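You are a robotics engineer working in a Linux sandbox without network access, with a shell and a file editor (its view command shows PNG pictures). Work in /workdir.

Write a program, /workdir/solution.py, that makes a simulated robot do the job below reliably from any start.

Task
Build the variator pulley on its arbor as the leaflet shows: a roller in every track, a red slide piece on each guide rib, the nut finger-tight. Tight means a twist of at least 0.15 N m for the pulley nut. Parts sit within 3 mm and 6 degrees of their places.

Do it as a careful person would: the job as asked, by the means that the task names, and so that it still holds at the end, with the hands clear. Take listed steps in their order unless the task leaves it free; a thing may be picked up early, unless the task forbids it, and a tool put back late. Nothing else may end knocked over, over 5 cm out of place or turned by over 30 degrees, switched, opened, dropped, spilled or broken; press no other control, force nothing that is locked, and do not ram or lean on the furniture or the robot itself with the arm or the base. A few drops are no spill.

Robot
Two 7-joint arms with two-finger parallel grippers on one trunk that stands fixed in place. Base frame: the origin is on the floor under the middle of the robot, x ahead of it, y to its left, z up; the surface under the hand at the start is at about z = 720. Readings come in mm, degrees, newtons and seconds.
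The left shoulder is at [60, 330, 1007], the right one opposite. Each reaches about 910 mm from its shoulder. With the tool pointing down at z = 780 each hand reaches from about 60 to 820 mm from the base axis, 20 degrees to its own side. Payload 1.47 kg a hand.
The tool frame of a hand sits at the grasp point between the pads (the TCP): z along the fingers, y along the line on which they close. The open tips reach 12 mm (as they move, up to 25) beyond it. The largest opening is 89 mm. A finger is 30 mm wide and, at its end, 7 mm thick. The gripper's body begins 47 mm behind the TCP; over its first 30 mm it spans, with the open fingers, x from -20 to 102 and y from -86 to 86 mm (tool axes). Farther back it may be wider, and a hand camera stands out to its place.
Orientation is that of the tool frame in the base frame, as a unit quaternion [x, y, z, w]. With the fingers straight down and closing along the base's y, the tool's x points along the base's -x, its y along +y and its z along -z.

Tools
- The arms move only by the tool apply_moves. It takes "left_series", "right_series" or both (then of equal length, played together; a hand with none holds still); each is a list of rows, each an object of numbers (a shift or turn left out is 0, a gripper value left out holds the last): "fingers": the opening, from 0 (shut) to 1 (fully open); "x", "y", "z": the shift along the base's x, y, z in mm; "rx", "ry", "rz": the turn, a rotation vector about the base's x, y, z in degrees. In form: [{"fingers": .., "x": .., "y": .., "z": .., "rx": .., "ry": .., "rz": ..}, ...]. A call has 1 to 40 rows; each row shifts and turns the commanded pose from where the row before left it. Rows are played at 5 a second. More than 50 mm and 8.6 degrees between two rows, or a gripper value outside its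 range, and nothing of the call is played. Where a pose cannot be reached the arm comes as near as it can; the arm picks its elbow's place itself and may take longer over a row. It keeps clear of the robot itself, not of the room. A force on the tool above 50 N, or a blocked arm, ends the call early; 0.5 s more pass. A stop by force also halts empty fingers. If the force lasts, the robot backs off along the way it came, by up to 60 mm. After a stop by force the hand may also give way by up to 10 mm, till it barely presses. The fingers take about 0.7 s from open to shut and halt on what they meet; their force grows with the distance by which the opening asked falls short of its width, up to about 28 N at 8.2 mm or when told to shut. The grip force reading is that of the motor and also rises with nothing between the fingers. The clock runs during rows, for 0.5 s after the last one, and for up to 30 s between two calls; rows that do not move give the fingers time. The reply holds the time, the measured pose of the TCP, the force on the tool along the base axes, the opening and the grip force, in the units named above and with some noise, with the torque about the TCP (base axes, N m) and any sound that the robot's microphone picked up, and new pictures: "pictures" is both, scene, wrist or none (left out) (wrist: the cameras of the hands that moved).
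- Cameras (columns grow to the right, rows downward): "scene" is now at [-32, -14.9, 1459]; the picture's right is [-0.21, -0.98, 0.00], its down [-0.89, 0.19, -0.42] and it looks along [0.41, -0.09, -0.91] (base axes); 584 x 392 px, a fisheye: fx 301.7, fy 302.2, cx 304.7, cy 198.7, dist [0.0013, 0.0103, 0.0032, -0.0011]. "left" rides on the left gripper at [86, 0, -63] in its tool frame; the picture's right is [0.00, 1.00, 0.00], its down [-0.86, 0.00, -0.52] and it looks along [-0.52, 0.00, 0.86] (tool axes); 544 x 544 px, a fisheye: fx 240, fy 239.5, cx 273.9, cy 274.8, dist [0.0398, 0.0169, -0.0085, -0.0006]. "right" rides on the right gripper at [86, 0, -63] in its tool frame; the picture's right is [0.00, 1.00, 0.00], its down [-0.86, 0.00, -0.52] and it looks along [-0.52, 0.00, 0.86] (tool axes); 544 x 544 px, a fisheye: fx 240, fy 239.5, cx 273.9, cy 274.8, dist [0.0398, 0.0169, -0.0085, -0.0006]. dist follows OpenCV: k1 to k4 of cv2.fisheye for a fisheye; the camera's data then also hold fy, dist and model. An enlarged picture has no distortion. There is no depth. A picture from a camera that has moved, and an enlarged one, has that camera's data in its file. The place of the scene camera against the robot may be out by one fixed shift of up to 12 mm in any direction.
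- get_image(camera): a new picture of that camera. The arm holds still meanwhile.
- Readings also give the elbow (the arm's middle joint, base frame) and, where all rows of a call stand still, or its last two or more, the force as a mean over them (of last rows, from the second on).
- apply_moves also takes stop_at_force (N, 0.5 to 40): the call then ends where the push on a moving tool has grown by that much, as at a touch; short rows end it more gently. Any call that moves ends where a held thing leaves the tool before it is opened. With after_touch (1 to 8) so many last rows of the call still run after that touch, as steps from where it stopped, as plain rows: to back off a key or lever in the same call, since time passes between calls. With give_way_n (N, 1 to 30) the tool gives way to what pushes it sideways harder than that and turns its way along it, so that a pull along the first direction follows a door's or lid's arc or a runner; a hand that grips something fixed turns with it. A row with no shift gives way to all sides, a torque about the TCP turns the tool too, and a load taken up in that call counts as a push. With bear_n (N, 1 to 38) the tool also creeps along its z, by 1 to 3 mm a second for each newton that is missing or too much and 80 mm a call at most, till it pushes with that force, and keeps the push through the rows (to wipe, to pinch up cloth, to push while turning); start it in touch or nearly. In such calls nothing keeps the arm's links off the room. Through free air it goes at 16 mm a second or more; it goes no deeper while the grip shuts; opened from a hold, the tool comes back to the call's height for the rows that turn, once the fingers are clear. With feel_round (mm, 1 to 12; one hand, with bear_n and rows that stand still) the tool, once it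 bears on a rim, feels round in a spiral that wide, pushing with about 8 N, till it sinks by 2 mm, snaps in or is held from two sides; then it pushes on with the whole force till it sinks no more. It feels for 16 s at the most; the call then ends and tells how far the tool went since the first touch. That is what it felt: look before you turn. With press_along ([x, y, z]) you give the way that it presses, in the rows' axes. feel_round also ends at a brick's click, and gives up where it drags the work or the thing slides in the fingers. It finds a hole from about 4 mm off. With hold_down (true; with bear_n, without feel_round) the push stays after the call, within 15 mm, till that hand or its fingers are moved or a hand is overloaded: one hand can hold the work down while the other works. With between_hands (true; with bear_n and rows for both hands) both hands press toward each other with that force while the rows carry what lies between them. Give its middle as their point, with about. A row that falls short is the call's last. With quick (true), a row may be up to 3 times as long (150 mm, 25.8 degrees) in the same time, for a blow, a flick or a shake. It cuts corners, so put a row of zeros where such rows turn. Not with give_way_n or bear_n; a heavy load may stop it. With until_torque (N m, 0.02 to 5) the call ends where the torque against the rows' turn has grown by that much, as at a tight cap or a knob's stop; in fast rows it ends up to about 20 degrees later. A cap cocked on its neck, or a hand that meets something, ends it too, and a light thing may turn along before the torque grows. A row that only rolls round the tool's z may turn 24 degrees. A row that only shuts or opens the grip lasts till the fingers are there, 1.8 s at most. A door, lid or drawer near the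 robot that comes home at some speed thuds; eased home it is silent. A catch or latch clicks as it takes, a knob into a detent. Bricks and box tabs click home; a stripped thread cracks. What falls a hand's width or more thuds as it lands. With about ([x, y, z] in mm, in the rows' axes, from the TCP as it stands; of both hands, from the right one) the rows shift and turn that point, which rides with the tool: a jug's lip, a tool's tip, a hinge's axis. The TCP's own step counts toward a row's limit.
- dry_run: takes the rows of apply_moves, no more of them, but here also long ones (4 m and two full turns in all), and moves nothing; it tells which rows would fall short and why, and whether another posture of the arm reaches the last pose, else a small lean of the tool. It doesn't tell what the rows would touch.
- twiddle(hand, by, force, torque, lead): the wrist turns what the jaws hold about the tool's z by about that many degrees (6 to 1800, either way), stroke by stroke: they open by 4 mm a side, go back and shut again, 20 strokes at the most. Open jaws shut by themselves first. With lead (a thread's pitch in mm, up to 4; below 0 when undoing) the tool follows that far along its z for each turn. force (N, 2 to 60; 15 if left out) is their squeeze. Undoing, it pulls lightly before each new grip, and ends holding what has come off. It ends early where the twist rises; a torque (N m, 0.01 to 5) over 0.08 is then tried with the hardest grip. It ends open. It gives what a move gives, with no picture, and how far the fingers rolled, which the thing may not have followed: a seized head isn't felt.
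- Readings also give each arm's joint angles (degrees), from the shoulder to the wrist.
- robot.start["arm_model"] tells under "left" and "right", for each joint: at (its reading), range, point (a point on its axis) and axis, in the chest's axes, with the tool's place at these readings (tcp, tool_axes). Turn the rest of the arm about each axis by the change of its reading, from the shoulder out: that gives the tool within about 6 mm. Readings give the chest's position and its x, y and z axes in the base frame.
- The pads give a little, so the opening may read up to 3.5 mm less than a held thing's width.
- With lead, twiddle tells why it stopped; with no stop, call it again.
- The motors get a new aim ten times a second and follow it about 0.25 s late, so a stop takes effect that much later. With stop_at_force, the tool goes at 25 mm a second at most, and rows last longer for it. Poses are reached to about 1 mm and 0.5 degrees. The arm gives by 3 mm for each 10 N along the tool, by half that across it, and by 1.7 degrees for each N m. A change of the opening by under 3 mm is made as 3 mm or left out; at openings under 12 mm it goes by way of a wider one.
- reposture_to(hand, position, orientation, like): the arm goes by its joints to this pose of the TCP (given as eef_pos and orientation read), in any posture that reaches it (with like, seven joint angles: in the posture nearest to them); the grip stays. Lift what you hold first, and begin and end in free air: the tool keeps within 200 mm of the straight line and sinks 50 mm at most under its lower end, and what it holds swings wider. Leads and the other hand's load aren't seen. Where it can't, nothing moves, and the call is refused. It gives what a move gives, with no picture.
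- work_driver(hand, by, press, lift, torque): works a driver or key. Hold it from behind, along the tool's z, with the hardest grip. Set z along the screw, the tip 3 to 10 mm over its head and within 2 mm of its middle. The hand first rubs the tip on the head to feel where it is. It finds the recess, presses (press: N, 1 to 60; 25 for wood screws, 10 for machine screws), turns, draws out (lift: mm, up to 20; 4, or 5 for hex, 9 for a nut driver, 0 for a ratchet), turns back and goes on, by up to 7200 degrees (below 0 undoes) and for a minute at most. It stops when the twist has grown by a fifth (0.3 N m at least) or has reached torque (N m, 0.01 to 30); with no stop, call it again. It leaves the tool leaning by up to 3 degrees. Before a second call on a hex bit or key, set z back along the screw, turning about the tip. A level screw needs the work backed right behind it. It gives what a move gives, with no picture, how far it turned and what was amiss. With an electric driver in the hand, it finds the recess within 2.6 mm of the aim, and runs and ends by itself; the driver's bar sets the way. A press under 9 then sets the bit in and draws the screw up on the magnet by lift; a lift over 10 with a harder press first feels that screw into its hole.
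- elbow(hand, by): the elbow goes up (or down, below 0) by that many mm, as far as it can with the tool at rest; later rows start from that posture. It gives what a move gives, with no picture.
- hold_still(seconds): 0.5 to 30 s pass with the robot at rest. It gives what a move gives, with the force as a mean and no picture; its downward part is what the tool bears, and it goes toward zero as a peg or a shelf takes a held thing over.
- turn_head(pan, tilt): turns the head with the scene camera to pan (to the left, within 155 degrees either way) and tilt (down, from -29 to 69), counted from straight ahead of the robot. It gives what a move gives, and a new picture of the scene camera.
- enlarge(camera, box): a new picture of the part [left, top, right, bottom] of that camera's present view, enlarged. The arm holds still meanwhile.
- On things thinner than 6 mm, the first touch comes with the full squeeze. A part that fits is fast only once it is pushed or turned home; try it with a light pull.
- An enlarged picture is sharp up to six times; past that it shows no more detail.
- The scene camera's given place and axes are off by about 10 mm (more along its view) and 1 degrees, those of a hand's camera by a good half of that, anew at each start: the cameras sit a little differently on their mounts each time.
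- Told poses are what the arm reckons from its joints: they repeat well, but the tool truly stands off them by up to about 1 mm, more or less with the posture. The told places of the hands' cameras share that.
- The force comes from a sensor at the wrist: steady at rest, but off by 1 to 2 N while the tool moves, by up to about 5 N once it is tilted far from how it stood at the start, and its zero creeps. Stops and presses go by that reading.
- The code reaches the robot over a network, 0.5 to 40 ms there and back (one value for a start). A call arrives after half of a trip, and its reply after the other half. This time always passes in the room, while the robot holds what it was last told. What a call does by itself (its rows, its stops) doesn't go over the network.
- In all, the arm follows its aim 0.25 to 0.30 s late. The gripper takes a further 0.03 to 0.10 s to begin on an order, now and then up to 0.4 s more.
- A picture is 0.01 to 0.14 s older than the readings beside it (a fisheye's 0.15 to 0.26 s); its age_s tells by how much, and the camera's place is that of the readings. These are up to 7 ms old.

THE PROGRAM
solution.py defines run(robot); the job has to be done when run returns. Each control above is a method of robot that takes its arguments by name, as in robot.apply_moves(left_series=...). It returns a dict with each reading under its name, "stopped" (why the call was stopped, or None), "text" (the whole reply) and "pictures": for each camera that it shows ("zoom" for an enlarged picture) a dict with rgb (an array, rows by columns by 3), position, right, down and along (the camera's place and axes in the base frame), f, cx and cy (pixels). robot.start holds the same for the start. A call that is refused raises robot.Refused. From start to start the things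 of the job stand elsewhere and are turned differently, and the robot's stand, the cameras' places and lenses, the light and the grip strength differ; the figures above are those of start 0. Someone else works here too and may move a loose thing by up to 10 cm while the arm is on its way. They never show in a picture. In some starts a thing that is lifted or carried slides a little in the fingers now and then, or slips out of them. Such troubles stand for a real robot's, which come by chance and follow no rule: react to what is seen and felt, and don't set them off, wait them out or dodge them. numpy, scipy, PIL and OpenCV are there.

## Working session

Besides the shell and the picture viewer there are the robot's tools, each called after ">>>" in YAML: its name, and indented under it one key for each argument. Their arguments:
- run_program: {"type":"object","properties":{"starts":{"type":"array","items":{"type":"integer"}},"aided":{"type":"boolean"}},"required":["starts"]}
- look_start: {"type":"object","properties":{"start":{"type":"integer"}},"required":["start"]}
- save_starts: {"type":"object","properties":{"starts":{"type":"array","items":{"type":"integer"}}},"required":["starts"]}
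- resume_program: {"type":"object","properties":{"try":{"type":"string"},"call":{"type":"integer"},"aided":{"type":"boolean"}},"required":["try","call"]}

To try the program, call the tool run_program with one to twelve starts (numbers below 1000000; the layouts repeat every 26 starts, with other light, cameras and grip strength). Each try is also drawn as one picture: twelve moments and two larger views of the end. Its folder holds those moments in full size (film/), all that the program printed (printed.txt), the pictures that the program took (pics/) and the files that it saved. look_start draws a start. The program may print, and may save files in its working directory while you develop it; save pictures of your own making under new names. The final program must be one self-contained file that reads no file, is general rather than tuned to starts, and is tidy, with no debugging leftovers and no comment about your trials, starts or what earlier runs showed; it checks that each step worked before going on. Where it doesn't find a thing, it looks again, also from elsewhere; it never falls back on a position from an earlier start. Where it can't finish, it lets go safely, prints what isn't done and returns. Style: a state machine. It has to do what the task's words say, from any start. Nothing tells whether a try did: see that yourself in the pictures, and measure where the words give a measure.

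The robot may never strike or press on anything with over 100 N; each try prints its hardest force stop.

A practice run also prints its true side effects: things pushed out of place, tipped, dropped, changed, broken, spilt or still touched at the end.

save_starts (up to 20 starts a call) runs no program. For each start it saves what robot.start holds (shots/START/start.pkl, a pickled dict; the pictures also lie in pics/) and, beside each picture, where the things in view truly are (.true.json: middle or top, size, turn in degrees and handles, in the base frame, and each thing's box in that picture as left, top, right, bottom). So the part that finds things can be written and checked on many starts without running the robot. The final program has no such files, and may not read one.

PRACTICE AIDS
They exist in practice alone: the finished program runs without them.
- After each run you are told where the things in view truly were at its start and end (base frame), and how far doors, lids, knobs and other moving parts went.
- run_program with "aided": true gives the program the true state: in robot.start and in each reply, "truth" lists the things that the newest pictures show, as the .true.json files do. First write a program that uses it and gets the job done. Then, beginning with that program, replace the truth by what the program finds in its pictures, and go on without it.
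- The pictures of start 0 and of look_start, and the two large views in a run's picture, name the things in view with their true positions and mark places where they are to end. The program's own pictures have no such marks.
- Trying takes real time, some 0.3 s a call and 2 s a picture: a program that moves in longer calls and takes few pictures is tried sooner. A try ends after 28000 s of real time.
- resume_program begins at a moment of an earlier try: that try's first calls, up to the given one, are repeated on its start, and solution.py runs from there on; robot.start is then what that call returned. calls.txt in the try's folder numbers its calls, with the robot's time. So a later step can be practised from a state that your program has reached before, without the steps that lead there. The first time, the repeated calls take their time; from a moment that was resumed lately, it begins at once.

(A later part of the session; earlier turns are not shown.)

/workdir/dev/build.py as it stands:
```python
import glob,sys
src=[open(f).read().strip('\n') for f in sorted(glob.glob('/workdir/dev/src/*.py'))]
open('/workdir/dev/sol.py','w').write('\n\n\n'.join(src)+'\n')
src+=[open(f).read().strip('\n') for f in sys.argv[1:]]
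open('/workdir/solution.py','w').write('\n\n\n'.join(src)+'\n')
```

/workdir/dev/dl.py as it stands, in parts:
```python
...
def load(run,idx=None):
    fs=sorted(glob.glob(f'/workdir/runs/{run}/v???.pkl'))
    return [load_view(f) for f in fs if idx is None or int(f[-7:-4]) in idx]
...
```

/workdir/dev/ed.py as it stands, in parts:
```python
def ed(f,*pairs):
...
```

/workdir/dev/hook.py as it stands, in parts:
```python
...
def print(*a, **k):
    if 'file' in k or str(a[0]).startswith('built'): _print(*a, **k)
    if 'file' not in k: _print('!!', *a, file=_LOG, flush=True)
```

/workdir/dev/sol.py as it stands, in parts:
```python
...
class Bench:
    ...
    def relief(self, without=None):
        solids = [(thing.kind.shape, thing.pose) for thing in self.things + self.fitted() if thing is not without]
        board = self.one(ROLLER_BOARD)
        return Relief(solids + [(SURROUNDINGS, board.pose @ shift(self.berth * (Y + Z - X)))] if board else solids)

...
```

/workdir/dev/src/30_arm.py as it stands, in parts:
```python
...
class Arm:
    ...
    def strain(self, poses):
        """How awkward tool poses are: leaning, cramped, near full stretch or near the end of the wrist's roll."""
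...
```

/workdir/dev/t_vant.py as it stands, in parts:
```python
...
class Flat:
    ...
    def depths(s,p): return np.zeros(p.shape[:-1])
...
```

```bash
cd /workdir/dev; python3 - <<'E'
from ed import ed
ed('30','''        costs = self.strain(poses).max(1) + np.abs(twists) / 90 + 2 * relief.depths(rays).any(0).sum(1)
''','''        blocked = relief.depths(rays).any(0) & (relief.depths(point) < 20)
        costs = self.strain(poses).max(1) + np.abs(twists) / 90 + 2 * blocked.sum(1)
''')
E
cd /workdir; python3 dev/build.py; dev/py < dev/t_vant.py | cut -c1-200; dev/py < dev/t_reg.py | tail -15; cat dev/src/10_mesh.py; sed -n 1,60p dev/src/15_parts.py
```

```text
272
[('[702.0 183.0 858.1] spin 0 lean 10@-18', array([777., 187., 934.])), ('[701.4 44.6 865.6] spin 0 lean 10@-18', array([776.,  48., 942.]))]
[('[675.3 168.7 862.8] spin 0 lean 10@-20', array([750., 173., 939.])), ('[674.6 30.3 871.0] spin 0 lean 10@-20', array([749.,  34., 947.]))]
left nut w 22.5 STAGE pick [736.3 88.2 763.2] spin -88 lean 13@52 put [412.6 5.3 750.9] spin -96 lean 13@44 in tool [-13.09   0.7   33.67] -> [418.3 23.3 720.2] tilt 0.0 yaw -0.0
105 eve 0.23>0.60 NONE 7s; ley 0.63>0.63 d0.1 3s;
107 eve 0.15>0.63 NONE 15s; ley 0.64>0.64 d0.0 3s; ate 0.90>0.90 d0.1 1s; nut 0.54>0.54 d0.1 13s;
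108 eve 0.17>0.48 NONE 8s; ley 0.71>0.71 d0.0 3s; ate 0.85>0.85 d0.1 1s; nut 0.55>0.55 d0.0 9s;
110 eve 0.49>0.48 d0.1 10s; ley 0.70>0.70 d0.1 2s; ate 0.85>0.85 d0.1 1s; nut 0.65>0.65 d0.1 14s;
111 eve 0.44>0.44 d0.0 5s; ley 0.67>0.67 d0.0 2s; ate 0.81>0.81 d0.1 1s; nut 0.65>0.65 d0.1 9s;
112 eve 0.28>0.61 NONE 9s; ley 0.63>0.63 d0.0 2s; ate 0.84>0.83 d0.0 1s; nut 0.57>0.56 d0.1 9s;
113 eve 0.25>0.55 NONE 8s; ley 0.66>0.66 d0.0 2s; ate 0.88>0.87 d0.1 1s; nut 0.59>0.58 d0.0 12s;
114 eve 0.47>0.46 d0.1 9s; ley 0.65>0.65 d0.1 2s; ley 0.35>0.35 d0.0 4s;
117 eve 0.30>0.17 NONE 3s; ate 0.75>0.75 d0.1 1s; nut 0.53>0.53 d0.0 8s;
118 eve 0.26>0.56 NONE 9s; ley 0.03>0.05 NONE 2s; ate 0.93>0.92 d0.1 1s; nut 0.45>0.45 d0.0 8s;
119 eve 0.23>0.67 NONE 8s; ley 0.67>0.67 d0.1 2s; ate 0.76>0.75 d0.0 1s; nut 0.63>0.63 d0.0 13s;
120 eve 0.22>0.63 NONE 12s; ley 0.60>0.60 d0.0 2s;
# ---------------------------------------------------------------- shapes

def solid(*rings):
    """Triangles of the closed surface through rings of equal length; the last ring joins the first."""
    a = np.array(rings, float)
    b, c = np.roll(a, -1, 1), np.roll(a, -1, 0)
    d = np.roll(b, -1, 0)
    faces = np.concatenate([np.stack(f, 2).reshape(-1, 3, 3) for f in ((a, b, d), (a, d, c))])
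    area = np.linalg.norm(np.cross(faces[:, 1] - faces[:, 0], faces[:, 2] - faces[:, 0]), axis=1)
    faces = faces[area > 1e-6]
    return faces if np.linalg.det(faces).sum() > 0 else faces[:, ::-1]


def ring(radius, z, sides=48):
    t = np.arange(sides) * 2 * math.pi / sides
    return np.stack([radius * np.cos(t), radius * np.sin(t), np.full(sides, z)], 1)


def lathe(profile, sides=48):
    return solid(*[ring(radius, z, sides) for radius, z in profile])


def slab(outline, y0, y1, hub=None):
    """An outline in x and z, drawn out along y. All its corners are in sight of the hub."""
    hub = np.mean(outline, 0) if hub is None else hub
    middle = [hub] * len(outline)
    return solid(*[[(x, y, z) for x, z in corners]
                   for corners, y in ((middle, y0), (outline, y0), (outline, y1), (middle, y1))])


def box(x0, x1, y0, y1, z0, z1):
    return slab([(x0, z0), (x1, z0), (x1, z1), (x0, z1)], y0, y1)


def around(faces, count, start=0.0):
    """Copies of a solid, evenly spaced about z."""
    return [place(turn((start + 360 * i / count) * Z), faces) for i in range(count)]


class Shape:
    """A union of solids that can tell which of its edges are seen from a point. Covers are what may lie on it."""

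    def __init__(self, *solids, covers=()):
        self.faces, self.covers = np.concatenate(solids), covers
        areas = np.cross(self.faces[:, 1] - self.faces[:, 0], self.faces[:, 2] - self.faces[:, 0])
        self.normals, self.areas = unit(areas), np.linalg.norm(areas, axis=1)
        self.corners = np.unique(self.faces.reshape(-1, 3).round(4), axis=0)
        self.middle = Z * (self.corners.min(0) + self.corners.max(0)) / 2
        self.radius = float(np.linalg.norm(self.corners - self.middle, axis=1).max())
        ends, sides, first = [], [], 0
        for faces in solids:
            unmatched = {}
            for i, face in enumerate(faces.round(4).tolist()):
                for k in range(3):
                    a, b = tuple(face[k - 1]), tuple(face[k])
                    if (b, a) in unmatched:
                        ends.append((a, b))
                        sides.append((first + i, unmatched.pop((b, a))))
                    else:
                        unmatched[a, b] = first + i
            first += len(faces)
        self.ends, self.sides = np.array(ends), np.array(sides)
        self.sharp = (self.normals[self.sides[:, 0]] * self.normals[self.sides[:, 1]]).sum(1) < 0.85

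    def facing(self, eye):
        return ((eye - self.faces[:, 0]) * self.normals).sum(1) > 1e-3

    def hides(self, eye, points):
        """Which points lie behind the shape, seen from the eye."""
        rays = points - eye
        far = np.linalg.norm(rays, axis=1)
        hidden = np.zeros(len(points), bool)
        near = np.linalg.norm(np.cross(rays, self.middle - eye), axis=1) < self.radius * far
        if near.any():
            dual = np.linalg.inv(self.faces[self.facing(eye)] - eye).astype(np.float32)
            a, b, c = (rays[near].astype(np.float32) @ dual[:, :, k].T for k in range(3))
            hidden[near] = ((a >= 0) & (b >= 0) & (c >= 0) & (a + b + c > 1 + 0.25 / far[near, None])).any(1)
        return hidden

    def shows(self, eye, points):
        return ~np.any([shape.hides(eye, points) for shape in (self, *self.covers)], 0)

    def strewn(self, count, weights=1.0):
        """Points strewn over the faces."""
        chance, shares = np.random.default_rng(0), self.areas * weights
        faces = chance.choice(self.faces, count, p=shares / shares.sum())
        return (chance.dirichlet(np.ones(3), count)[..., None] * faces).sum(1)

    def specks(self, eye):
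        """Points strewn evenly over what the eye sees of the shape."""
        points = self.strewn(200, np.maximum(((eye - self.faces[:, 0]) * self.normals).sum(1), 0))
        return points[self.shows(eye, points)]

    def edges(self, eye, step):
        """Points about a step apart on the visible creases and contours, and their directions."""
        front = self.facing(eye)[self.sides]
        ends = self.ends[(front[:, 0] != front[:, 1]) | (self.sharp & front[:, 0])]
        span = ends[:, 1] - ends[:, 0]
        length = np.linalg.norm(span, axis=1)
        total = np.cumsum(length)
        marks = np.arange(step / 2, total[-1], step)
        which = np.searchsorted(total, marks)
        points = ends[which, 1] - span[which] * ((total[which] - marks) / length[which])[:, None]
        seen = self.shows(eye, points)
        return points[seen], unit(span[which])[seen]
# ---------------------------------------------------------------- the things of the job

TABLE = 720.0
SHAFT_TOP, PITCH = 98.0, 1.25
ROUND = 36


def hexagon(across_flats, z, each=1):
    """A hexagon with a corner on x and so many points to a side."""
    corners = ring(across_flats / math.sqrt(3), z, 6)
    return np.concatenate([np.linspace(corners[i], corners[(i + 1) % 6], each, endpoint=False) for i in range(6)])


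def arbor_shape():
    """The label of the base lies towards -y."""
    return Shape(box(-64.8, 64.8, -69.8, 69.8, 0, 11.2), lathe([(0, 28.9), (50.15, 28.9), (50.15, 31.9), (10, 42), (0, 42)]),
                 lathe([(0, 42), (5.9, 42), (5.9, 97), (5, SHAFT_TOP), (0, SHAFT_TOP)], 16),
                 covers=[Shape(lathe([(0, 52), (50.1, 52), (50.1, 70), (0, 70)]))])


def pulley_shape():
    """A guide rib lies towards x; the tracks lie at 30, 90, ... degrees."""
    wall = [(14, 3), (48, 11), (48, 17.3), (14, 17.3)]
    return Shape(lathe([(11.3, 0), (14, 0), (50.1, 8.9), (50.1, 27), (47.4, 27), (47.4, 13.6), (15, 4.5), (11.3, 4.5)], 36),
                 solid(hexagon(31.15, 4, 4), hexagon(31.15, 24, 4), ring(11.84, 24, 24), ring(11.84, 4, 24)),
                 lathe([(10.27, 0), (11.8, 0), (11.8, 23.95), (10.27, 23.95)], 24),
                 *around(slab(wall, 7.11, 9.29), 6, 30), *around(slab(wall, -9.29, -7.11), 6, 30),
                 *around(box(39.2, 48.4, -1.92, 1.92, 17.6, 29.4), 3), *around(box(32.16, 48, -7.47, 7.47, 9, 17.6), 3),
                 *around(box(32.2, 34.4, -4.96, 4.96, 17, 21.8), 3))


def plate_shape():
    """A notch lies towards x."""
    lobe = [(34.03, 7.71, 0), *[45.5 * heading(a) for a in np.linspace(9.76, 110.24, 13)],
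            place(turn(120 * Z), (34.03, -7.71, 0))]
    rim, core = (np.concatenate(around(points, 3)) for points in (lobe, [16 * heading(60)] * len(lobe)))
    return Shape(solid(core, rim, rim + 2.42 * Z, core + 2.42 * Z),
                 lathe([(6.47, 0), (18.04, 0), (18.04, 10.2), (17.24, 11), (7.17, 11), (6.47, 10.3)], 32))


def slide_shape():
    """The slot opens towards x."""
    half = np.array([(-1.93, 2.48, 0), (5.37, 2.48, 0), (5.37, 6.44, 0), (-5.37, 6.44, 0)])
    rim = np.r_[half, half[::-1] * [1, -1, 1]]
    core = np.array([(-3.6, 4.4, 0)] * 4 + [(-3.6, -4.4, 0)] * 4)
    return Shape(solid(core - 7.84 * Z, rim - 7.84 * Z, rim + 7.84 * Z, core + 7.84 * Z))


def nut_shape():
    return Shape(lathe([(6.8, 0), (12.6, 0), (12.6, 1.34), (9, 2.5), (6.8, 2.5)], 32),
                 solid(ring(6.33, 0, 24), hexagon(19.16, 0.5, 4), hexagon(19.16, 12.82, 4), ring(6.33, 12.82, 24)))


def mirrored(upper_half, sides=32):
    return lathe([*upper_half, *[(radius, -z) for radius, z in upper_half[::-1]]], sides)


def spins(count, span=360.0):
    return [turn(span * i / count * Z) for i in range(count)]
```

```bash
cd /workdir; cp -r dev/src dev/src_037; python3 dev/build.py; wc solution.py; grep -c -iE "pickle|FUMBLE|truth" solution.py; ls STOP 2>/dev/null; df -h /workdir | tail -1; du -sh runs
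```

```text
  2111  12454 103649 solution.py
0
/dev/vda        252G  7.3G   74G   9% /
5.8G	runs
```

>>> run_program:
  starts: [300,301,302,303,304,305,306,307,308,309,310,311]

```text
start 300: the program ran to its end; ended at 1136 s after 656 calls; force stops 0; side effects: none; picture: runs/037_start300/film.png
truly, at the start (base frame, mm): pulley arbor middle [720.0, -56.0, 769.0], turned -71.0 degrees; pulley washer middle [758.0, -214.0, 737.0], turned -96.0 degrees; pulley washer middle [752.0, -269.0, 737.0], turned -96.0 degrees; steel sleeve middle [736.0, -386.0, 730.0], turned 174.0 degrees; sliding pulley middle [632.0, 253.0, 744.0], turned 171.0 degrees; roller weight middle [701.0, -377.0, 728.0], turned 91.0 degrees; roller weight middle [508.0, -274.0, 726.0], turned -38.0 degrees; roller weight middle [779.0, -379.0, 728.0], turned 150.0 degrees; roller weight middle [596.0, -208.0, 737.0], turned 172.0 degrees; roller weight middle [737.0, -329.0, 736.0], turned 143.0 degrees; roller weight middle [511.0, -344.0, 728.0], turned 124.0 degrees; slide piece middle [541.0, -160.0, 736.0], turned -159.0 degrees; slide piece middle [590.0, -260.0, 738.0], turned -151.0 degrees; slide piece middle [772.0, -313.0, 736.0], turned 171.0 degrees; ramp plate middle [757.0, 131.0, 741.0], turned -103.0 degrees; pulley nut middle [611.0, -307.0, 737.0], turned 154.0 degrees
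truly, at the end (base frame, mm): pulley arbor middle [679.0, -63.0, 769.0], turned -69.0 degrees; pulley washer middle [679.0, -64.0, 762.0], turned -173.0 degrees; pulley washer middle [679.0, -64.0, 800.0], turned 101.0 degrees; steel sleeve middle [679.0, -64.0, 778.0], turned 59.0 degrees; sliding pulley middle [679.0, -64.0, 778.0], turned 53.0 degrees; roller weight middle [694.0, -45.0, 779.0], turned -37.0 degrees; roller weight middle [703.0, -67.0, 779.0], turned -97.0 degrees; roller weight middle [689.0, -85.0, 779.0], turned -157.0 degrees; roller weight middle [656.0, -61.0, 779.0], turned -97.0 degrees; roller weight middle [671.0, -42.0, 779.0], turned 23.0 degrees; roller weight middle [665.0, -82.0, 779.0], turned 143.0 degrees; slide piece middle [647.0, -39.0, 789.0], turned 143.0 degrees; slide piece middle [674.0, -103.0, 789.0], turned -97.0 degrees; slide piece middle [717.0, -48.0, 789.0], turned 22.0 degrees; ramp plate middle [679.0, -64.0, 793.0], turned -67.0 degrees; pulley nut middle [679.0, -63.0, 807.0], turned 72.0 degrees
The pulley is built and its nut is tight.

start 301: the program ran to its end; ended at 1146 s after 631 calls; force stops 0; side effects: none; picture: runs/037_start301/film.png
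truly, at the start (base frame, mm): pulley arbor middle [620.0, 230.0, 769.0], turned -78.0 degrees; pulley washer middle [690.0, 68.0, 737.0], turned -88.0 degrees; pulley washer middle [691.0, 13.0, 737.0], turned -88.0 degrees; steel sleeve middle [443.0, 10.0, 730.0], turned -85.0 degrees; sliding pulley middle [465.0, 427.0, 748.0], turned -23.0 degrees; roller weight middle [643.0, -10.0, 736.0], turned -23.0 degrees; roller weight middle [683.0, -60.0, 736.0], turned -93.0 degrees; roller weight middle [542.0, 25.0, 737.0], turned 20.0 degrees; roller weight middle [573.0, -47.0, 736.0], turned -50.0 degrees; roller weight middle [465.0, -98.0, 728.0], turned -136.0 degrees; roller weight middle [511.0, 27.0, 737.0], turned 25.0 degrees; slide piece middle [573.0, 32.0, 736.0], turned 45.0 degrees; slide piece middle [700.0, 122.0, 725.0], turned -114.0 degrees; slide piece middle [449.0, 85.0, 725.0], turned -79.0 degrees; ramp plate middle [621.0, 412.0, 741.0], turned -92.0 degrees; pulley nut middle [555.0, 111.0, 726.0], turned -53.0 degrees
truly, at the end (base frame, mm): pulley arbor middle [619.0, 230.0, 769.0], turned -78.0 degrees; pulley washer middle [619.0, 230.0, 800.0], turned -167.0 degrees; pulley washer middle [619.0, 230.0, 762.0], turned 49.0 degrees; steel sleeve middle [619.0, 230.0, 778.0], turned 10.0 degrees; sliding pulley middle [620.0, 230.0, 778.0], turned -78.0 degrees; roller weight middle [637.0, 246.0, 779.0], turned 132.0 degrees; roller weight middle [602.0, 214.0, 779.0], turned -48.0 degrees; roller weight middle [597.0, 237.0, 779.0], turned -108.0 degrees; roller weight middle [625.0, 208.0, 779.0], turned 12.0 degrees; roller weight middle [642.0, 223.0, 779.0], turned -108.0 degrees; roller weight middle [615.0, 253.0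, 779.0], turned -168.0 degrees; slide piece middle [659.0, 239.0, 789.0], turned 12.0 degrees; slide piece middle [592.0, 260.0, 789.0], turned 132.0 degrees; slide piece middle [607.0, 192.0, 789.0], turned -108.0 degrees; ramp plate middle [618.0, 230.0, 793.0], turned 162.0 degrees; pulley nut middle [619.0, 230.0, 807.0], turned -119.0 degrees
pick: the fingers stand 0.0 mm apart instead of 13
The pulley is built and its nut is tight.

start 302: the program ran to its end; ended at 1164 s after 681 calls; force stops 0; side effects: none; picture: runs/037_start302/film.png
truly, at the start (base frame, mm): pulley arbor middle [585.0, 55.0, 769.0], turned -19.0 degrees; pulley washer middle [712.0, -92.0, 737.0], turned -87.0 degrees; pulley washer middle [714.0, -147.0, 737.0], turned -87.0 degrees; steel sleeve middle [633.0, -202.0, 743.0], turned -116.0 degrees; sliding pulley middle [450.0, 267.0, 739.0], turned -95.0 degrees; roller weight middle [491.0, -157.0, 736.0], turned 96.0 degrees; roller weight middle [616.0, -119.0, 736.0], turned 8.0 degrees; roller weight middle [612.0, -157.0, 736.0], turned 88.0 degrees; roller weight middle [687.0, 13.0, 728.0], turned -166.0 degrees; roller weight middle [493.0, -187.0, 736.0], turned 34.0 degrees; roller weight middle [752.0, -132.0, 728.0], turned 10.0 degrees; slide piece middle [521.0, -244.0, 736.0], turned -3.0 degrees; slide piece middle [540.0, -73.0, 736.0], turned 52.0 degrees; slide piece middle [594.0, -74.0, 736.0], turned -161.0 degrees; ramp plate middle [658.0, 280.0, 741.0], turned -82.0 degrees; pulley nut middle [704.0, -219.0, 734.0], turned -136.0 degrees
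truly, at the end (base frame, mm): pulley arbor middle [585.0, 54.0, 769.0], turned -19.0 degrees; pulley washer middle [585.0, 54.0, 762.0], turned -116.0 degrees; pulley washer middle [585.0, 54.0, 800.0], turned -151.0 degrees; steel sleeve middle [585.0, 55.0, 778.0], turned 69.0 degrees; sliding pulley middle [585.0, 55.0, 778.0], turned -21.0 degrees; roller weight middle [589.0, 32.0, 779.0], turned -171.0 degrees; roller weight middle [563.0, 64.0, 779.0], turned 69.0 degrees; roller weight middle [581.0, 78.0, 779.0], turned 9.0 degrees; roller weight middle [566.0, 41.0, 779.0], turned -51.0 degrees; roller weight middle [607.0, 46.0, 779.0], turned 69.0 degrees; roller weight middle [603.0, 70.0, 779.0], turned 130.0 degrees; slide piece middle [545.0, 49.0, 789.0], turned -171.0 degrees; slide piece middle [611.0, 24.0, 789.0], turned -51.0 degrees; slide piece middle [599.0, 93.0, 789.0], turned 68.0 degrees; ramp plate middle [585.0, 54.0, 793.0], turned -21.0 degrees; pulley nut middle [585.0, 54.0, 807.0], turned 120.0 degrees
pick: stopped in row 2 (right hand): the held thing left the tool; the commanded pose is now the measured one
insert: the roller does not go in
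pick: the fingers stand 19.2 mm apart instead of 25.5
The pulley is built and its nut is tight.

start 303: the program ran to its end; ended at 995 s after 574 calls; force stops 0; side effects: none; picture: runs/037_start303/film.png
truly, at the start (base frame, mm): pulley arbor middle [625.0, 70.0, 769.0], turned -97.0 degrees; pulley washer middle [720.0, -82.0, 737.0], turned -93.0 degrees; pulley washer middle [718.0, -137.0, 737.0], turned -93.0 degrees; steel sleeve middle [735.0, -210.0, 743.0], turned 155.0 degrees; sliding pulley middle [512.0, 336.0, 741.0], turned 96.0 degrees; roller weight middle [617.0, -236.0, 728.0], turned -25.0 degrees; roller weight middle [698.0, -181.0, 736.0], turned -72.0 degrees; roller weight middle [607.0, -16.0, 728.0], turned 173.0 degrees; roller weight middle [506.0, -76.0, 736.0], turned -120.0 degrees; roller weight middle [518.0, -215.0, 736.0], turned -44.0 degrees; roller weight middle [655.0, -130.0, 736.0], turned 159.0 degrees; slide piece middle [668.0, -63.0, 736.0], turned 63.0 degrees; slide piece middle [494.0, -143.0, 736.0], turned -166.0 degrees; slide piece middle [529.0, -156.0, 738.0], turned 25.0 degrees; ramp plate middle [704.0, 258.0, 741.0], turned -93.0 degrees; pulley nut middle [728.0, -39.0, 731.0], turned 63.0 degrees
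truly, at the end (base frame, mm): pulley arbor middle [625.0, 70.0, 769.0], turned -97.0 degrees; pulley washer middle [625.0, 70.0, 762.0], turned 138.0 degrees; pulley washer middle [625.0, 70.0, 800.0], turned -12.0 degrees; steel sleeve middle [625.0, 70.0, 778.0], turned 137.0 degrees; sliding pulley middle [625.0, 70.0, 778.0], turned 141.0 degrees; roller weight middle [643.0, 55.0, 779.0], turned 51.0 degrees; roller weight middle [629.0, 93.0, 779.0], turned 171.0 degrees; roller weight middle [647.0, 78.0, 779.0], turned 111.0 degrees; roller weight middle [621.0, 46.0, 779.0], turned -9.0 degrees; roller weight middle [603.0, 61.0, 779.0], turned -69.0 degrees; roller weight middle [606.0, 84.0, 779.0], turned 51.0 degrees; slide piece middle [665.0, 63.0, 789.0], turned -9.0 degrees; slide piece middle [600.0, 38.0, 789.0], turned -128.0 degrees; slide piece middle [610.0, 107.0, 789.0], turned 111.0 degrees; ramp plate middle [625.0, 69.0, 793.0], turned 22.0 degrees; pulley nut middle [625.0, 70.0, 807.0], turned -77.0 degrees
The pulley is built and its nut is tight.

start 304: the program ran to its end; ended at 1551 s after 911 calls; force stops 0; side effects: none; picture: runs/037_start304/film.png
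truly, at the start (base frame, mm): pulley arbor middle [758.0, -6.0, 769.0], turned -68.0 degrees; pulley washer middle [771.0, -215.0, 737.0], turned -92.0 degrees; steel sleeve middle [770.0, -273.0, 743.0], turned -25.0 degrees; sliding pulley middle [567.0, 270.0, 740.0], turned 23.0 degrees; roller weight middle [600.0, -290.0, 736.0], turned 100.0 degrees; roller weight middle [544.0, -306.0, 728.0], turned 122.0 degrees; roller weight middle [629.0, -316.0, 726.0], turned -61.0 degrees; roller weight middle [581.0, -126.0, 737.0], turned -117.0 degrees; roller weight middle [476.0, -221.0, 728.0], turned -88.0 degrees; roller weight middle [676.0, -139.0, 736.0], turned 101.0 degrees; slide piece middle [716.0, -204.0, 736.0], turned -26.0 degrees; slide piece middle [757.0, -318.0, 726.0], turned 176.0 degrees; slide piece middle [641.0, -134.0, 738.0], turned -27.0 degrees; ramp plate middle [775.0, 224.0, 741.0], turned -80.0 degrees; pulley nut middle [578.0, -162.0, 737.0], turned -95.0 degrees; pulley board middle [712.0, 213.0, 728.0], turned -80.0 degrees
truly, at the end (base frame, mm): pulley arbor middle [658.0, -15.0, 769.0], turned -75.0 degrees; pulley washer middle [658.0, -14.0, 800.0], turned -29.0 degrees; steel sleeve middle [659.0, -15.0, 778.0], turned 49.0 degrees; sliding pulley middle [659.0, -15.0, 778.0], turned -74.0 degrees; roller weight middle [652.0, 7.0, 779.0], turned 16.0 degrees; roller weight middle [682.0, -21.0, 779.0], turned 76.0 degrees; roller weight middle [636.0, -10.0, 779.0], turned 76.0 degrees; roller weight middle [675.0, 2.0, 779.0], turned -44.0 degrees; roller weight middle [666.0, -38.0, 779.0], turned 16.0 degrees; slide piece middle [649.0, -55.0, 789.0], turned -104.0 degrees; slide piece middle [630.0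, 13.0, 789.0], turned 136.0 degrees; slide piece middle [698.0, -4.0, 789.0], turned 16.0 degrees; ramp plate middle [659.0, -15.0, 793.0], turned 166.0 degrees; pulley nut middle [658.0, -15.0, 807.0], turned 124.0 degrees; plaster flake middle [459.0, 563.0, 721.0], turned -42.0 degrees; cover bolt middle [817.0, -572.0, 916.0], turned 82.0 degrees
pick: the fingers stand 12.8 mm apart instead of 13
pick: the fingers stand 13.3 mm apart instead of 18.0
aim: the right arm could not change its posture: stopped (right hand): the held thing left the tool; the commanded pose is now the measured one
The pulley is built and its nut is tight.

start 305: the program ran to its end; ended at 4200 s after 1376 calls; force stops 0; side effects: none; picture: runs/037_start305/film.png
truly, at the start (base frame, mm): pulley arbor middle [633.0, 128.0, 769.0], turned 172.0 degrees; pulley washer middle [735.0, -20.0, 737.0], turned -88.0 degrees; pulley washer middle [737.0, -75.0, 737.0], turned -88.0 degrees; steel sleeve middle [634.0, -65.0, 743.0], turned 6.0 degrees; sliding pulley middle [537.0, 402.0, 740.0], turned -108.0 degrees; roller weight middle [691.0, -74.0, 736.0], turned -71.0 degrees; roller weight middle [499.0, -59.0, 726.0], turned 110.0 degrees; roller weight middle [596.0, -195.0, 728.0], turned -143.0 degrees; roller weight middle [552.0, -113.0, 738.0], turned -58.0 degrees; roller weight middle [590.0, -117.0, 738.0], turned 120.0 degrees; roller weight middle [525.0, -186.0, 728.0], turned -172.0 degrees; slide piece middle [737.0, -118.0, 736.0], turned -102.0 degrees; slide piece middle [723.0, 26.0, 728.0], turned 118.0 degrees; slide piece middle [632.0, -157.0, 736.0], turned -39.0 degrees; ramp plate middle [727.0, 331.0, 741.0], turned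 -100.0 degrees; pulley nut middle [514.0, -93.0, 734.0], turned -174.0 degrees
truly, at the end (base frame, mm): pulley arbor middle [633.0, 128.0, 769.0], turned 172.0 degrees; pulley washer middle [633.0, 128.0, 801.0], turned -172.0 degrees; steel sleeve middle [633.0, 128.0, 778.0], turned 160.0 degrees; sliding pulley middle [633.0, 128.0, 778.0], turned -70.0 degrees; roller weight middle [625.0, 150.0, 779.0], turned -160.0 degrees; roller weight middle [641.0, 106.0, 779.0], turned 20.0 degrees; roller weight middle [610.0, 132.0, 779.0], turned -100.0 degrees; roller weight middle [656.0, 124.0, 779.0], turned -100.0 degrees; roller weight middle [648.0, 146.0, 779.0], turned -40.0 degrees; roller weight middle [617.0, 110.0, 779.0], turned -40.0 degrees; slide piece middle [626.0, 89.0, 789.0], turned -100.0 degrees; slide piece middle [671.0, 142.0, 789.0], turned 21.0 degrees; slide piece middle [602.0, 154.0, 789.0], turned 141.0 degrees; ramp plate middle [633.0, 128.0, 793.0], turned 52.0 degrees; pulley nut middle [180.0, 13.0, 52.0], turned -142.0 degrees; plaster flake middle [363.0, 676.0, 721.0], turned -38.0 degrees
aim: the left arm could not change its posture: stopped (left hand): the held thing left the tool; the commanded pose is now the measured one
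set_down: the left arm could not change its posture: stopped (left hand): the held thing left the tool; the commanded pose is now the measured one
plan: the left arm could not change its posture: it found no way there; nothing moved
plan: no nut is to be found
plan: no nut is to be found
Not fitted: nut

start 306: the program ran to its end; ended at 990 s after 569 calls; force stops 0; side effects: none; picture: runs/037_start306/film.png
truly, at the start (base frame, mm): pulley arbor middle [682.0, 16.0, 769.0], turned -70.0 degrees; pulley washer middle [713.0, -140.0, 737.0], turned -96.0 degrees; pulley washer middle [707.0, -195.0, 737.0], turned -96.0 degrees; steel sleeve middle [663.0, -185.0, 743.0], turned -10.0 degrees; sliding pulley middle [585.0, 264.0, 741.0], turned -11.0 degrees; roller weight middle [467.0, -103.0, 728.0], turned 108.0 degrees; roller weight middle [658.0, -238.0, 736.0], turned 159.0 degrees; roller weight middle [567.0, -284.0, 728.0], turned 125.0 degrees; roller weight middle [528.0, -102.0, 738.0], turned 29.0 degrees; roller weight middle [586.0, -166.0, 736.0], turned -123.0 degrees; roller weight middle [692.0, -261.0, 736.0], turned 143.0 degrees; slide piece middle [636.0, -111.0, 736.0], turned -19.0 degrees; slide piece middle [649.0, -292.0, 728.0], turned 119.0 degrees; slide piece middle [559.0, -205.0, 738.0], turned 89.0 degrees; ramp plate middle [783.0, 248.0, 741.0], turned -93.0 degrees; pulley nut middle [733.0, -264.0, 731.0], turned -27.0 degrees
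truly, at the end (base frame, mm): pulley arbor middle [642.0, 6.0, 769.0], turned -68.0 degrees; pulley washer middle [643.0, 6.0, 762.0], turned -147.0 degrees; pulley washer middle [642.0, 7.0, 800.0], turned -149.0 degrees; steel sleeve middle [642.0, 7.0, 778.0], turned 92.0 degrees; sliding pulley middle [642.0, 7.0, 778.0], turned -70.0 degrees; roller weight middle [665.0, 3.0, 779.0], turned -100.0 degrees; roller weight middle [657.0, 25.0, 779.0], turned 140.0 degrees; roller weight middle [627.0, -11.0, 779.0], turned 140.0 degrees; roller weight middle [619.0, 11.0, 779.0], turned 80.0 degrees; roller weight middle [650.0, -15.0, 779.0], turned -160.0 degrees; roller weight middle [634.0, 29.0, 779.0], turned 20.0 degrees; slide piece middle [680.0, 21.0, 789.0], turned 20.0 degrees; slide piece middle [611.0, 33.0, 789.0], turned 139.0 degrees; slide piece middle [635.0, -33.0, 789.0], turned -100.0 degrees; ramp plate middle [643.0, 7.0, 793.0], turned 170.0 degrees; pulley nut middle [642.0, 6.0, 807.0], turned -47.0 degrees
The pulley is built and its nut is tight.

start 307: the program ran to its end; ended at 1381 s after 814 calls; force stops 0; side effects: none; picture: runs/037_start307/film.png
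truly, at the start (base frame, mm): pulley arbor middle [708.0, 111.0, 769.0], turned -25.0 degrees; pulley washer middle [767.0, -52.0, 737.0], turned -98.0 degrees; pulley washer middle [759.0, -107.0, 737.0], turned -98.0 degrees; steel sleeve middle [594.0, -78.0, 743.0], turned 22.0 degrees; sliding pulley middle [662.0, 402.0, 739.0], turned 124.0 degrees; roller weight middle [632.0, -88.0, 736.0], turned -170.0 degrees; roller weight middle [547.0, -67.0, 736.0], turned 63.0 degrees; roller weight middle [758.0, -181.0, 736.0], turned -143.0 degrees; roller weight middle [635.0, -204.0, 728.0], turned -14.0 degrees; roller weight middle [614.0, 2.0, 736.0], turned 46.0 degrees; roller weight middle [582.0, -188.0, 728.0], turned -144.0 degrees; slide piece middle [712.0, -91.0, 736.0], turned 99.0 degrees; slide piece middle [538.0, -144.0, 736.0], turned -122.0 degrees; slide piece middle [595.0, -116.0, 738.0], turned 82.0 degrees; ramp plate middle [853.0, 306.0, 741.0], turned -100.0 degrees; pulley nut middle [673.0, -77.0, 734.0], turned -23.0 degrees
truly, at the end (base frame, mm): pulley arbor middle [696.0, 118.0, 769.0], turned -25.0 degrees; pulley washer middle [696.0, 118.0, 762.0], turned -57.0 degrees; pulley washer middle [696.0, 118.0, 800.0], turned -136.0 degrees; steel sleeve middle [696.0, 117.0, 778.0], turned 43.0 degrees; sliding pulley middle [696.0, 118.0, 778.0], turned 94.0 degrees; roller weight middle [694.0, 141.0, 779.0], turned -176.0 degrees; roller weight middle [717.0, 108.0, 779.0], turned 64.0 degrees; roller weight middle [676.0, 105.0, 779.0], turned 124.0 degrees; roller weight middle [698.0, 94.0, 779.0], turned 4.0 degrees; roller weight middle [675.0, 127.0, 779.0], turned 64.0 degrees; roller weight middle [716.0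, 130.0, 779.0], turned 124.0 degrees; slide piece middle [656.0, 115.0, 789.0], turned -176.0 degrees; slide piece middle [719.0, 84.0, 789.0], turned -56.0 degrees; slide piece middle [714.0, 155.0, 789.0], turned 64.0 degrees; ramp plate middle [696.0, 118.0, 793.0], turned -146.0 degrees; pulley nut middle [696.0, 118.0, 807.0], turned -66.0 degrees
plan: no roller is to be found
The pulley is built and its nut is tight.

start 308: the program ran to its end; ended at 1372 s after 798 calls; force stops 0; side effects: none; picture: runs/037_start308/film.png
truly, at the start (base frame, mm): pulley arbor middle [660.0, 133.0, 769.0], turned -79.0 degrees; pulley washer middle [749.0, -7.0, 737.0], turned -82.0 degrees; pulley washer middle [757.0, -62.0, 737.0], turned -82.0 degrees; steel sleeve middle [703.0, -55.0, 743.0], turned 49.0 degrees; sliding pulley middle [503.0, 301.0, 751.0], turned -29.0 degrees; roller weight middle [623.0, 5.0, 736.0], turned 97.0 degrees; roller weight middle [635.0, -107.0, 736.0], turned -72.0 degrees; roller weight middle [665.0, -95.0, 736.0], turned -149.0 degrees; roller weight middle [667.0, -19.0, 736.0], turned -140.0 degrees; roller weight middle [523.0, -114.0, 726.0], turned 32.0 degrees; roller weight middle [533.0, -58.0, 736.0], turned -173.0 degrees; slide piece middle [581.0, -188.0, 728.0], turned 3.0 degrees; slide piece middle [802.0, -153.0, 728.0], turned -18.0 degrees; slide piece middle [752.0, -120.0, 736.0], turned -148.0 degrees; ramp plate middle [645.0, 352.0, 741.0], turned -87.0 degrees; pulley nut middle [662.0, -179.0, 726.0], turned 151.0 degrees
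truly, at the end (base frame, mm): pulley arbor middle [660.0, 133.0, 769.0], turned -79.0 degrees; pulley washer middle [660.0, 134.0, 800.0], turned 84.0 degrees; pulley washer middle [661.0, 133.0, 762.0], turned -93.0 degrees; steel sleeve middle [661.0, 133.0, 778.0], turned 76.0 degrees; sliding pulley middle [661.0, 133.0, 778.0], turned -78.0 degrees; roller weight middle [665.0, 110.0, 779.0], turned -168.0 degrees; roller weight middle [656.0, 156.0, 779.0], turned -168.0 degrees; roller weight middle [678.0, 149.0, 779.0], turned -48.0 degrees; roller weight middle [638.0, 140.0, 779.0], turned -108.0 degrees; roller weight middle [683.0, 125.0, 779.0], turned 72.0 degrees; roller weight middle [643.0, 117.0, 779.0], turned -48.0 degrees; slide piece middle [633.0, 163.0, 789.0], turned 132.0 degrees; slide piece middle [648.0, 94.0, 789.0], turned -107.0 degrees; slide piece middle [700.0, 141.0, 789.0], turned 13.0 degrees; ramp plate middle [660.0, 133.0, 793.0], turned 42.0 degrees; pulley nut middle [660.0, 133.0, 807.0], turned 61.0 degrees
pick: stopped in row 1 (left hand): the held thing left the tool; the commanded pose is now the measured one
pick: stopped in row 3 (left hand): the held thing left the tool; the commanded pose is now the measured one
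The pulley is built and its nut is tight.

start 309: the program ran to its end; ended at 1018 s after 581 calls; force stops 0; side effects: none; picture: runs/037_start309/film.png
truly, at the start (base frame, mm): pulley arbor middle [664.0, 178.0, 769.0], turned -13.0 degrees; pulley washer middle [701.0, 4.0, 737.0], turned -90.0 degrees; pulley washer middle [701.0, -51.0, 737.0], turned -90.0 degrees; steel sleeve middle [605.0, -40.0, 743.0], turned -72.0 degrees; sliding pulley middle [464.0, 425.0, 739.0], turned 94.0 degrees; roller weight middle [747.0, -97.0, 726.0], turned 140.0 degrees; roller weight middle [600.0, -88.0, 736.0], turned 75.0 degrees; roller weight middle [662.0, -62.0, 736.0], turned 4.0 degrees; roller weight middle [586.0, 79.0, 728.0], turned -98.0 degrees; roller weight middle [506.0, -184.0, 728.0], turned -148.0 degrees; roller weight middle [489.0, 65.0, 728.0], turned -22.0 degrees; slide piece middle [452.0, -23.0, 725.0], turned 171.0 degrees; slide piece middle [664.0, -106.0, 736.0], turned 157.0 degrees; slide piece middle [467.0, -79.0, 728.0], turned -15.0 degrees; ramp plate middle [663.0, 372.0, 741.0], turned -95.0 degrees; pulley nut middle [532.0, 46.0, 731.0], turned 50.0 degrees
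truly, at the end (base frame, mm): pulley arbor middle [664.0, 178.0, 769.0], turned -13.0 degrees; pulley washer middle [664.0, 177.0, 800.0], turned 101.0 degrees; pulley washer middle [664.0, 178.0, 762.0], turned -176.0 degrees; steel sleeve middle [664.0, 178.0, 778.0], turned 50.0 degrees; sliding pulley middle [664.0, 178.0, 778.0], turned 108.0 degrees; roller weight middle [679.0, 195.0, 779.0], turned -42.0 degrees; roller weight middle [657.0, 200.0, 779.0], turned 18.0 degrees; roller weight middle [649.0, 160.0, 779.0], turned 138.0 degrees; roller weight middle [672.0, 155.0, 779.0], turned 18.0 degrees; roller weight middle [687.0, 173.0, 779.0], turned -102.0 degrees; roller weight middle [641.0, 183.0, 779.0], turned -102.0 degrees; slide piece middle [626.0, 164.0, 789.0], turned -162.0 degrees; slide piece middle [672.0, 218.0, 789.0], turned 78.0 degrees; slide piece middle [694.0, 151.0, 789.0], turned -41.0 degrees; ramp plate middle [665.0, 178.0, 793.0], turned -132.0 degrees; pulley nut middle [664.0, 178.0, 807.0], turned -52.0 degrees
The pulley is built and its nut is tight.

start 310: the program ran to its end; ended at 996 s after 573 calls; force stops 0; side effects: none; picture: runs/037_start310/film.png
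truly, at the start (base frame, mm): pulley arbor middle [615.0, 209.0, 769.0], turned 116.0 degrees; pulley washer middle [755.0, 66.0, 737.0], turned -81.0 degrees; pulley washer middle [764.0, 11.0, 737.0], turned -81.0 degrees; steel sleeve middle [621.0, 95.0, 730.0], turned -168.0 degrees; sliding pulley middle [479.0, 428.0, 751.0], turned 100.0 degrees; roller weight middle [680.0, -86.0, 736.0], turned 26.0 degrees; roller weight middle [552.0, -4.0, 736.0], turned -82.0 degrees; roller weight middle [715.0, 83.0, 736.0], turned 10.0 degrees; roller weight middle [472.0, -80.0, 728.0], turned -75.0 degrees; roller weight middle [790.0, -31.0, 736.0], turned -57.0 degrees; roller weight middle [667.0, -4.0, 736.0], turned 30.0 degrees; slide piece middle [706.0, 14.0, 736.0], turned -67.0 degrees; slide piece middle [582.0, -78.0, 738.0], turned -130.0 degrees; slide piece middle [514.0, 68.0, 728.0], turned -18.0 degrees; ramp plate middle [612.0, 413.0, 741.0], turned -74.0 degrees; pulley nut middle [679.0, -41.0, 734.0], turned 120.0 degrees
truly, at the end (base frame, mm): pulley arbor middle [615.0, 209.0, 769.0], turned 116.0 degrees; pulley washer middle [616.0, 209.0, 800.0], turned -154.0 degrees; steel sleeve middle [615.0, 209.0, 778.0], turned 89.0 degrees; sliding pulley middle [615.0, 209.0, 778.0], turned -5.0 degrees; roller weight middle [628.0, 228.0, 779.0], turned 145.0 degrees; roller weight middle [605.0, 230.0, 779.0], turned -155.0 degrees; roller weight middle [625.0, 188.0, 779.0], turned -155.0 degrees; roller weight middle [592.0, 212.0, 779.0], turned -95.0 degrees; roller weight middle [638.0, 207.0, 779.0], turned -95.0 degrees; roller weight middle [602.0, 190.0, 779.0], turned 145.0 degrees; slide piece middle [579.0, 191.0,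 789.0], turned -155.0 degrees; slide piece middle [618.0, 250.0, 789.0], turned 85.0 degrees; slide piece middle [649.0, 186.0, 789.0], turned -35.0 degrees; ramp plate middle [616.0, 210.0, 793.0], turned -125.0 degrees; pulley nut middle [615.0, 209.0, 807.0], turned -160.0 degrees; pulley board middle [550.0, 395.0, 728.0], turned -74.0 degrees
The pulley is built and its nut is tight.

start 311: the program ran to its end; ended at 1096 s after 603 calls; force stops 0; side effects: none; picture: runs/037_start311/film.png
truly, at the start (base frame, mm): pulley arbor middle [635.0, 96.0, 769.0], turned -30.0 degrees; pulley washer middle [712.0, -61.0, 737.0], turned -91.0 degrees; pulley washer middle [712.0, -116.0, 737.0], turned -91.0 degrees; steel sleeve middle [709.0, -199.0, 743.0], turned 70.0 degrees; sliding pulley middle [523.0, 320.0, 751.0], turned 68.0 degrees; roller weight middle [548.0, -233.0, 726.0], turned -169.0 degrees; roller weight middle [675.0, -253.0, 728.0], turned -178.0 degrees; roller weight middle [600.0, -203.0, 736.0], turned -103.0 degrees; roller weight middle [620.0, -130.0, 736.0], turned 135.0 degrees; roller weight middle [475.0, -213.0, 728.0], turned 176.0 degrees; roller weight middle [478.0, -56.0, 728.0], turned 167.0 degrees; slide piece middle [711.0, -155.0, 736.0], turned -145.0 degrees; slide piece middle [519.0, -60.0, 738.0], turned 136.0 degrees; slide piece middle [670.0, -98.0, 736.0], turned 120.0 degrees; ramp plate middle [649.0, 352.0, 741.0], turned -79.0 degrees; pulley nut middle [477.0, -114.0, 731.0], turned 120.0 degrees
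truly, at the end (base frame, mm): pulley arbor middle [635.0, 96.0, 769.0], turned -30.0 degrees; pulley washer middle [634.0, 96.0, 800.0], turned -110.0 degrees; steel sleeve middle [634.0, 96.0, 778.0], turned 146.0 degrees; sliding pulley middle [634.0, 96.0, 778.0], turned 89.0 degrees; roller weight middle [654.0, 84.0, 779.0], turned 59.0 degrees; roller weight middle [614.0, 85.0, 779.0], turned 119.0 degrees; roller weight middle [614.0, 108.0, 779.0], turned 59.0 degrees; roller weight middle [635.0, 119.0, 779.0], turned -1.0 degrees; roller weight middle [655.0, 107.0, 779.0], turned -61.0 degrees; roller weight middle [634.0, 72.0, 779.0], turned -1.0 degrees; slide piece middle [594.0, 96.0, 789.0], turned 180.0 degrees; slide piece middle [654.0, 131.0, 789.0], turned 59.0 degrees; slide piece middle [654.0, 61.0, 789.0], turned -60.0 degrees; ramp plate middle [634.0, 96.0, 793.0], turned -31.0 degrees; pulley nut middle [635.0, 96.0, 807.0], turned 171.0 degrees; pulley board middle [587.0, 340.0, 728.0], turned -79.0 degrees
check: the slide piece is 1.8 mm and 8 degrees off its place
pick: the fingers stand 0.0 mm apart instead of 13
The pulley is built and its nut is tight.
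```

```bash
cd /workdir; ls runs/037_start305 ; grep -n "left the tool" runs/037_start305/calls.txt | cut -c1-250; head -5 runs/037_start305/calls.txt | cut -c1-250; ls runs/037_start305/pics | wc -l; ls runs/037_start305/pics | head -4; cat dev/mk
```

```text
calls.txt
film
film.png
pics
printed.txt
solution.py
1 5.7 s reposture_to
2 6.5 s apply_moves
3 7.5 s hold_still
4 7.6 s enlarge
5 7.6 s enlarge
758
000_left.json
000_left.png
000_right.json
000_right.png
#!/usr/bin/env python3
"""dev/mk [run call]... [-e 'python code']: dev build with hooks, optionally resuming snapshots (chosen by the clock)"""
import sys,subprocess,pickle,base64,re
a=sys.argv[1:];extra=''
if '-e' in a: i=a.index('-e');extra=a[i+1];a=a[:i]
subprocess.run(['python3','/workdir/dev/build.py','/workdir/dev/rec.py','/workdir/dev/hook.py'],check=True)
R=[]
for run,call in zip(a[::2],a[1::2]):
    clock=float(re.search(r'call %s clock (\S+)'%call,open(f'/workdir/runs/{run}/log.txt').read())[1])
    R.append((clock,int(call),run,base64.b64encode(pickle.load(open(f'/workdir/runs/{run}/snaps.pkl','rb'))[int(call)])))
with open('/workdir/solution.py','a') as f:
    if a: f.write('RESUME = %r\n'%R)
    f.write(extra+'\n')
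compile(open('/workdir/solution.py').read(),'s','exec')
```

View /workdir/runs/037_start305/film.png

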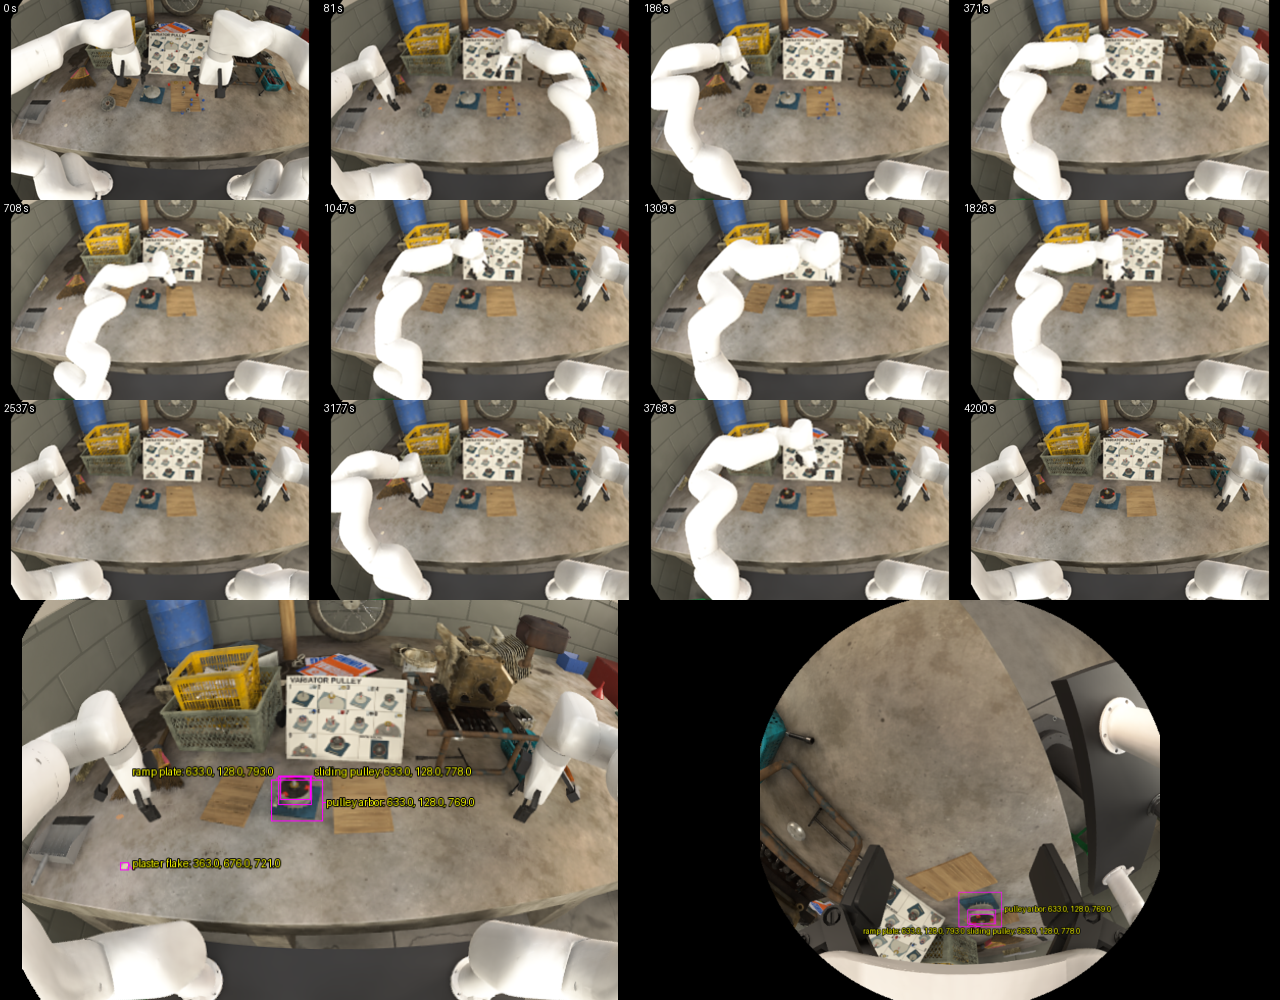

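```bash
cd /workdir; python3 - <<'E'
import json,glob,os
calls=[l.split() for l in open('runs/037_start305/calls.txt')]
en=[c for c in calls if c[-1] in('enlarge','turn_head')]
fs=sorted(glob.glob('runs/037_start305/pics/*.json'))[3:]
print(len(en),len(fs))
for c,f in zip(en,fs):
    if 780<float(c[1])<1010:
        d=json.load(open(f)); print(c[0],c[1],os.path.basename(f),[round(x) for x in d['position']],[round(x,2) for x in d['along']])
print(' | '.join(' '.join(c).replace(' s ',' ').replace('apply_moves','m') for c in calls if 850<float(c[1])<935))
E
```

```text
376 376
515 792.5 1262_zoom.json [372, 360, 938] [0.2, -0.38, -0.9]
518 795.1 1265_zoom.json [470, 458, 920] [0.2, -0.38, -0.9]
530 822.1 1268_zoom.json [556, 66, 976] [0.05, 0.52, -0.85]
533 828.4 1271_zoom.json [694, 52, 977] [0.05, 0.52, -0.85]
536 831.7 1275_zoom.json [675, 216, 976] [0.17, -0.49, -0.86]
539 857.3 1278_zoom.json [544, 170, 976] [0.17, -0.49, -0.86]
542 859.9 1281_zoom.json [442, 64, 1038] [0.26, 0.44, -0.86]
545 887.5 1284_zoom.json [748, 134, 936] [-0.51, 0.05, -0.86]
548 890.1 1287_zoom.json [734, -4, 937] [-0.51, 0.05, -0.86]
553 921.4 1290_zoom.json [648, -13, 942] [0.47, 0.33, -0.82]
556 926.0 1293_zoom.json [545, 78, 919] [0.47, 0.33, -0.82]
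559 928.6 1296_zoom.json [604, 180, 937] [-0.45, -0.25, -0.85]
562 942.2 1299_zoom.json [672, 58, 936] [-0.45, -0.25, -0.85]
565 944.7 1302_zoom.json [618, -4, 937] [0.18, 0.48, -0.86]
568 979.3 1305_zoom.json [487, 46, 936] [0.18, 0.48, -0.86]
571 985.6 1308_zoom.json [446, 197, 1038] [-0.49, -0.17, -0.85]
574 988.2 130_zoom.json [615, 31, 976] [0.43, 0.29, -0.86]
537 856.2 reposture_to | 538 857.3 hold_still | 539 857.3 enlarge | 540 858.8 m | 541 859.9 hold_still | 542 859.9 enlarge | 543 886.5 reposture_to | 544 887.5 hold_still | 545 887.5 enlarge | 546 889.0 m | 547 890.1 hold_still | 548 890.1 enlarge | 549 915.5 reposture_to | 550 916.4 m | 551 920.4 reposture_to | 552 921.4 hold_still | 553 921.4 enlarge | 554 925.0 reposture_to | 555 926.0 hold_still | 556 926.0 enlarge | 557 927.6 m | 558 928.6 hold_still | 559 928.6 enlarge
```

```bash
cd /workdir; cp solution.py dev/solution_037.py; dev/mk
```

```text
(no output)
```

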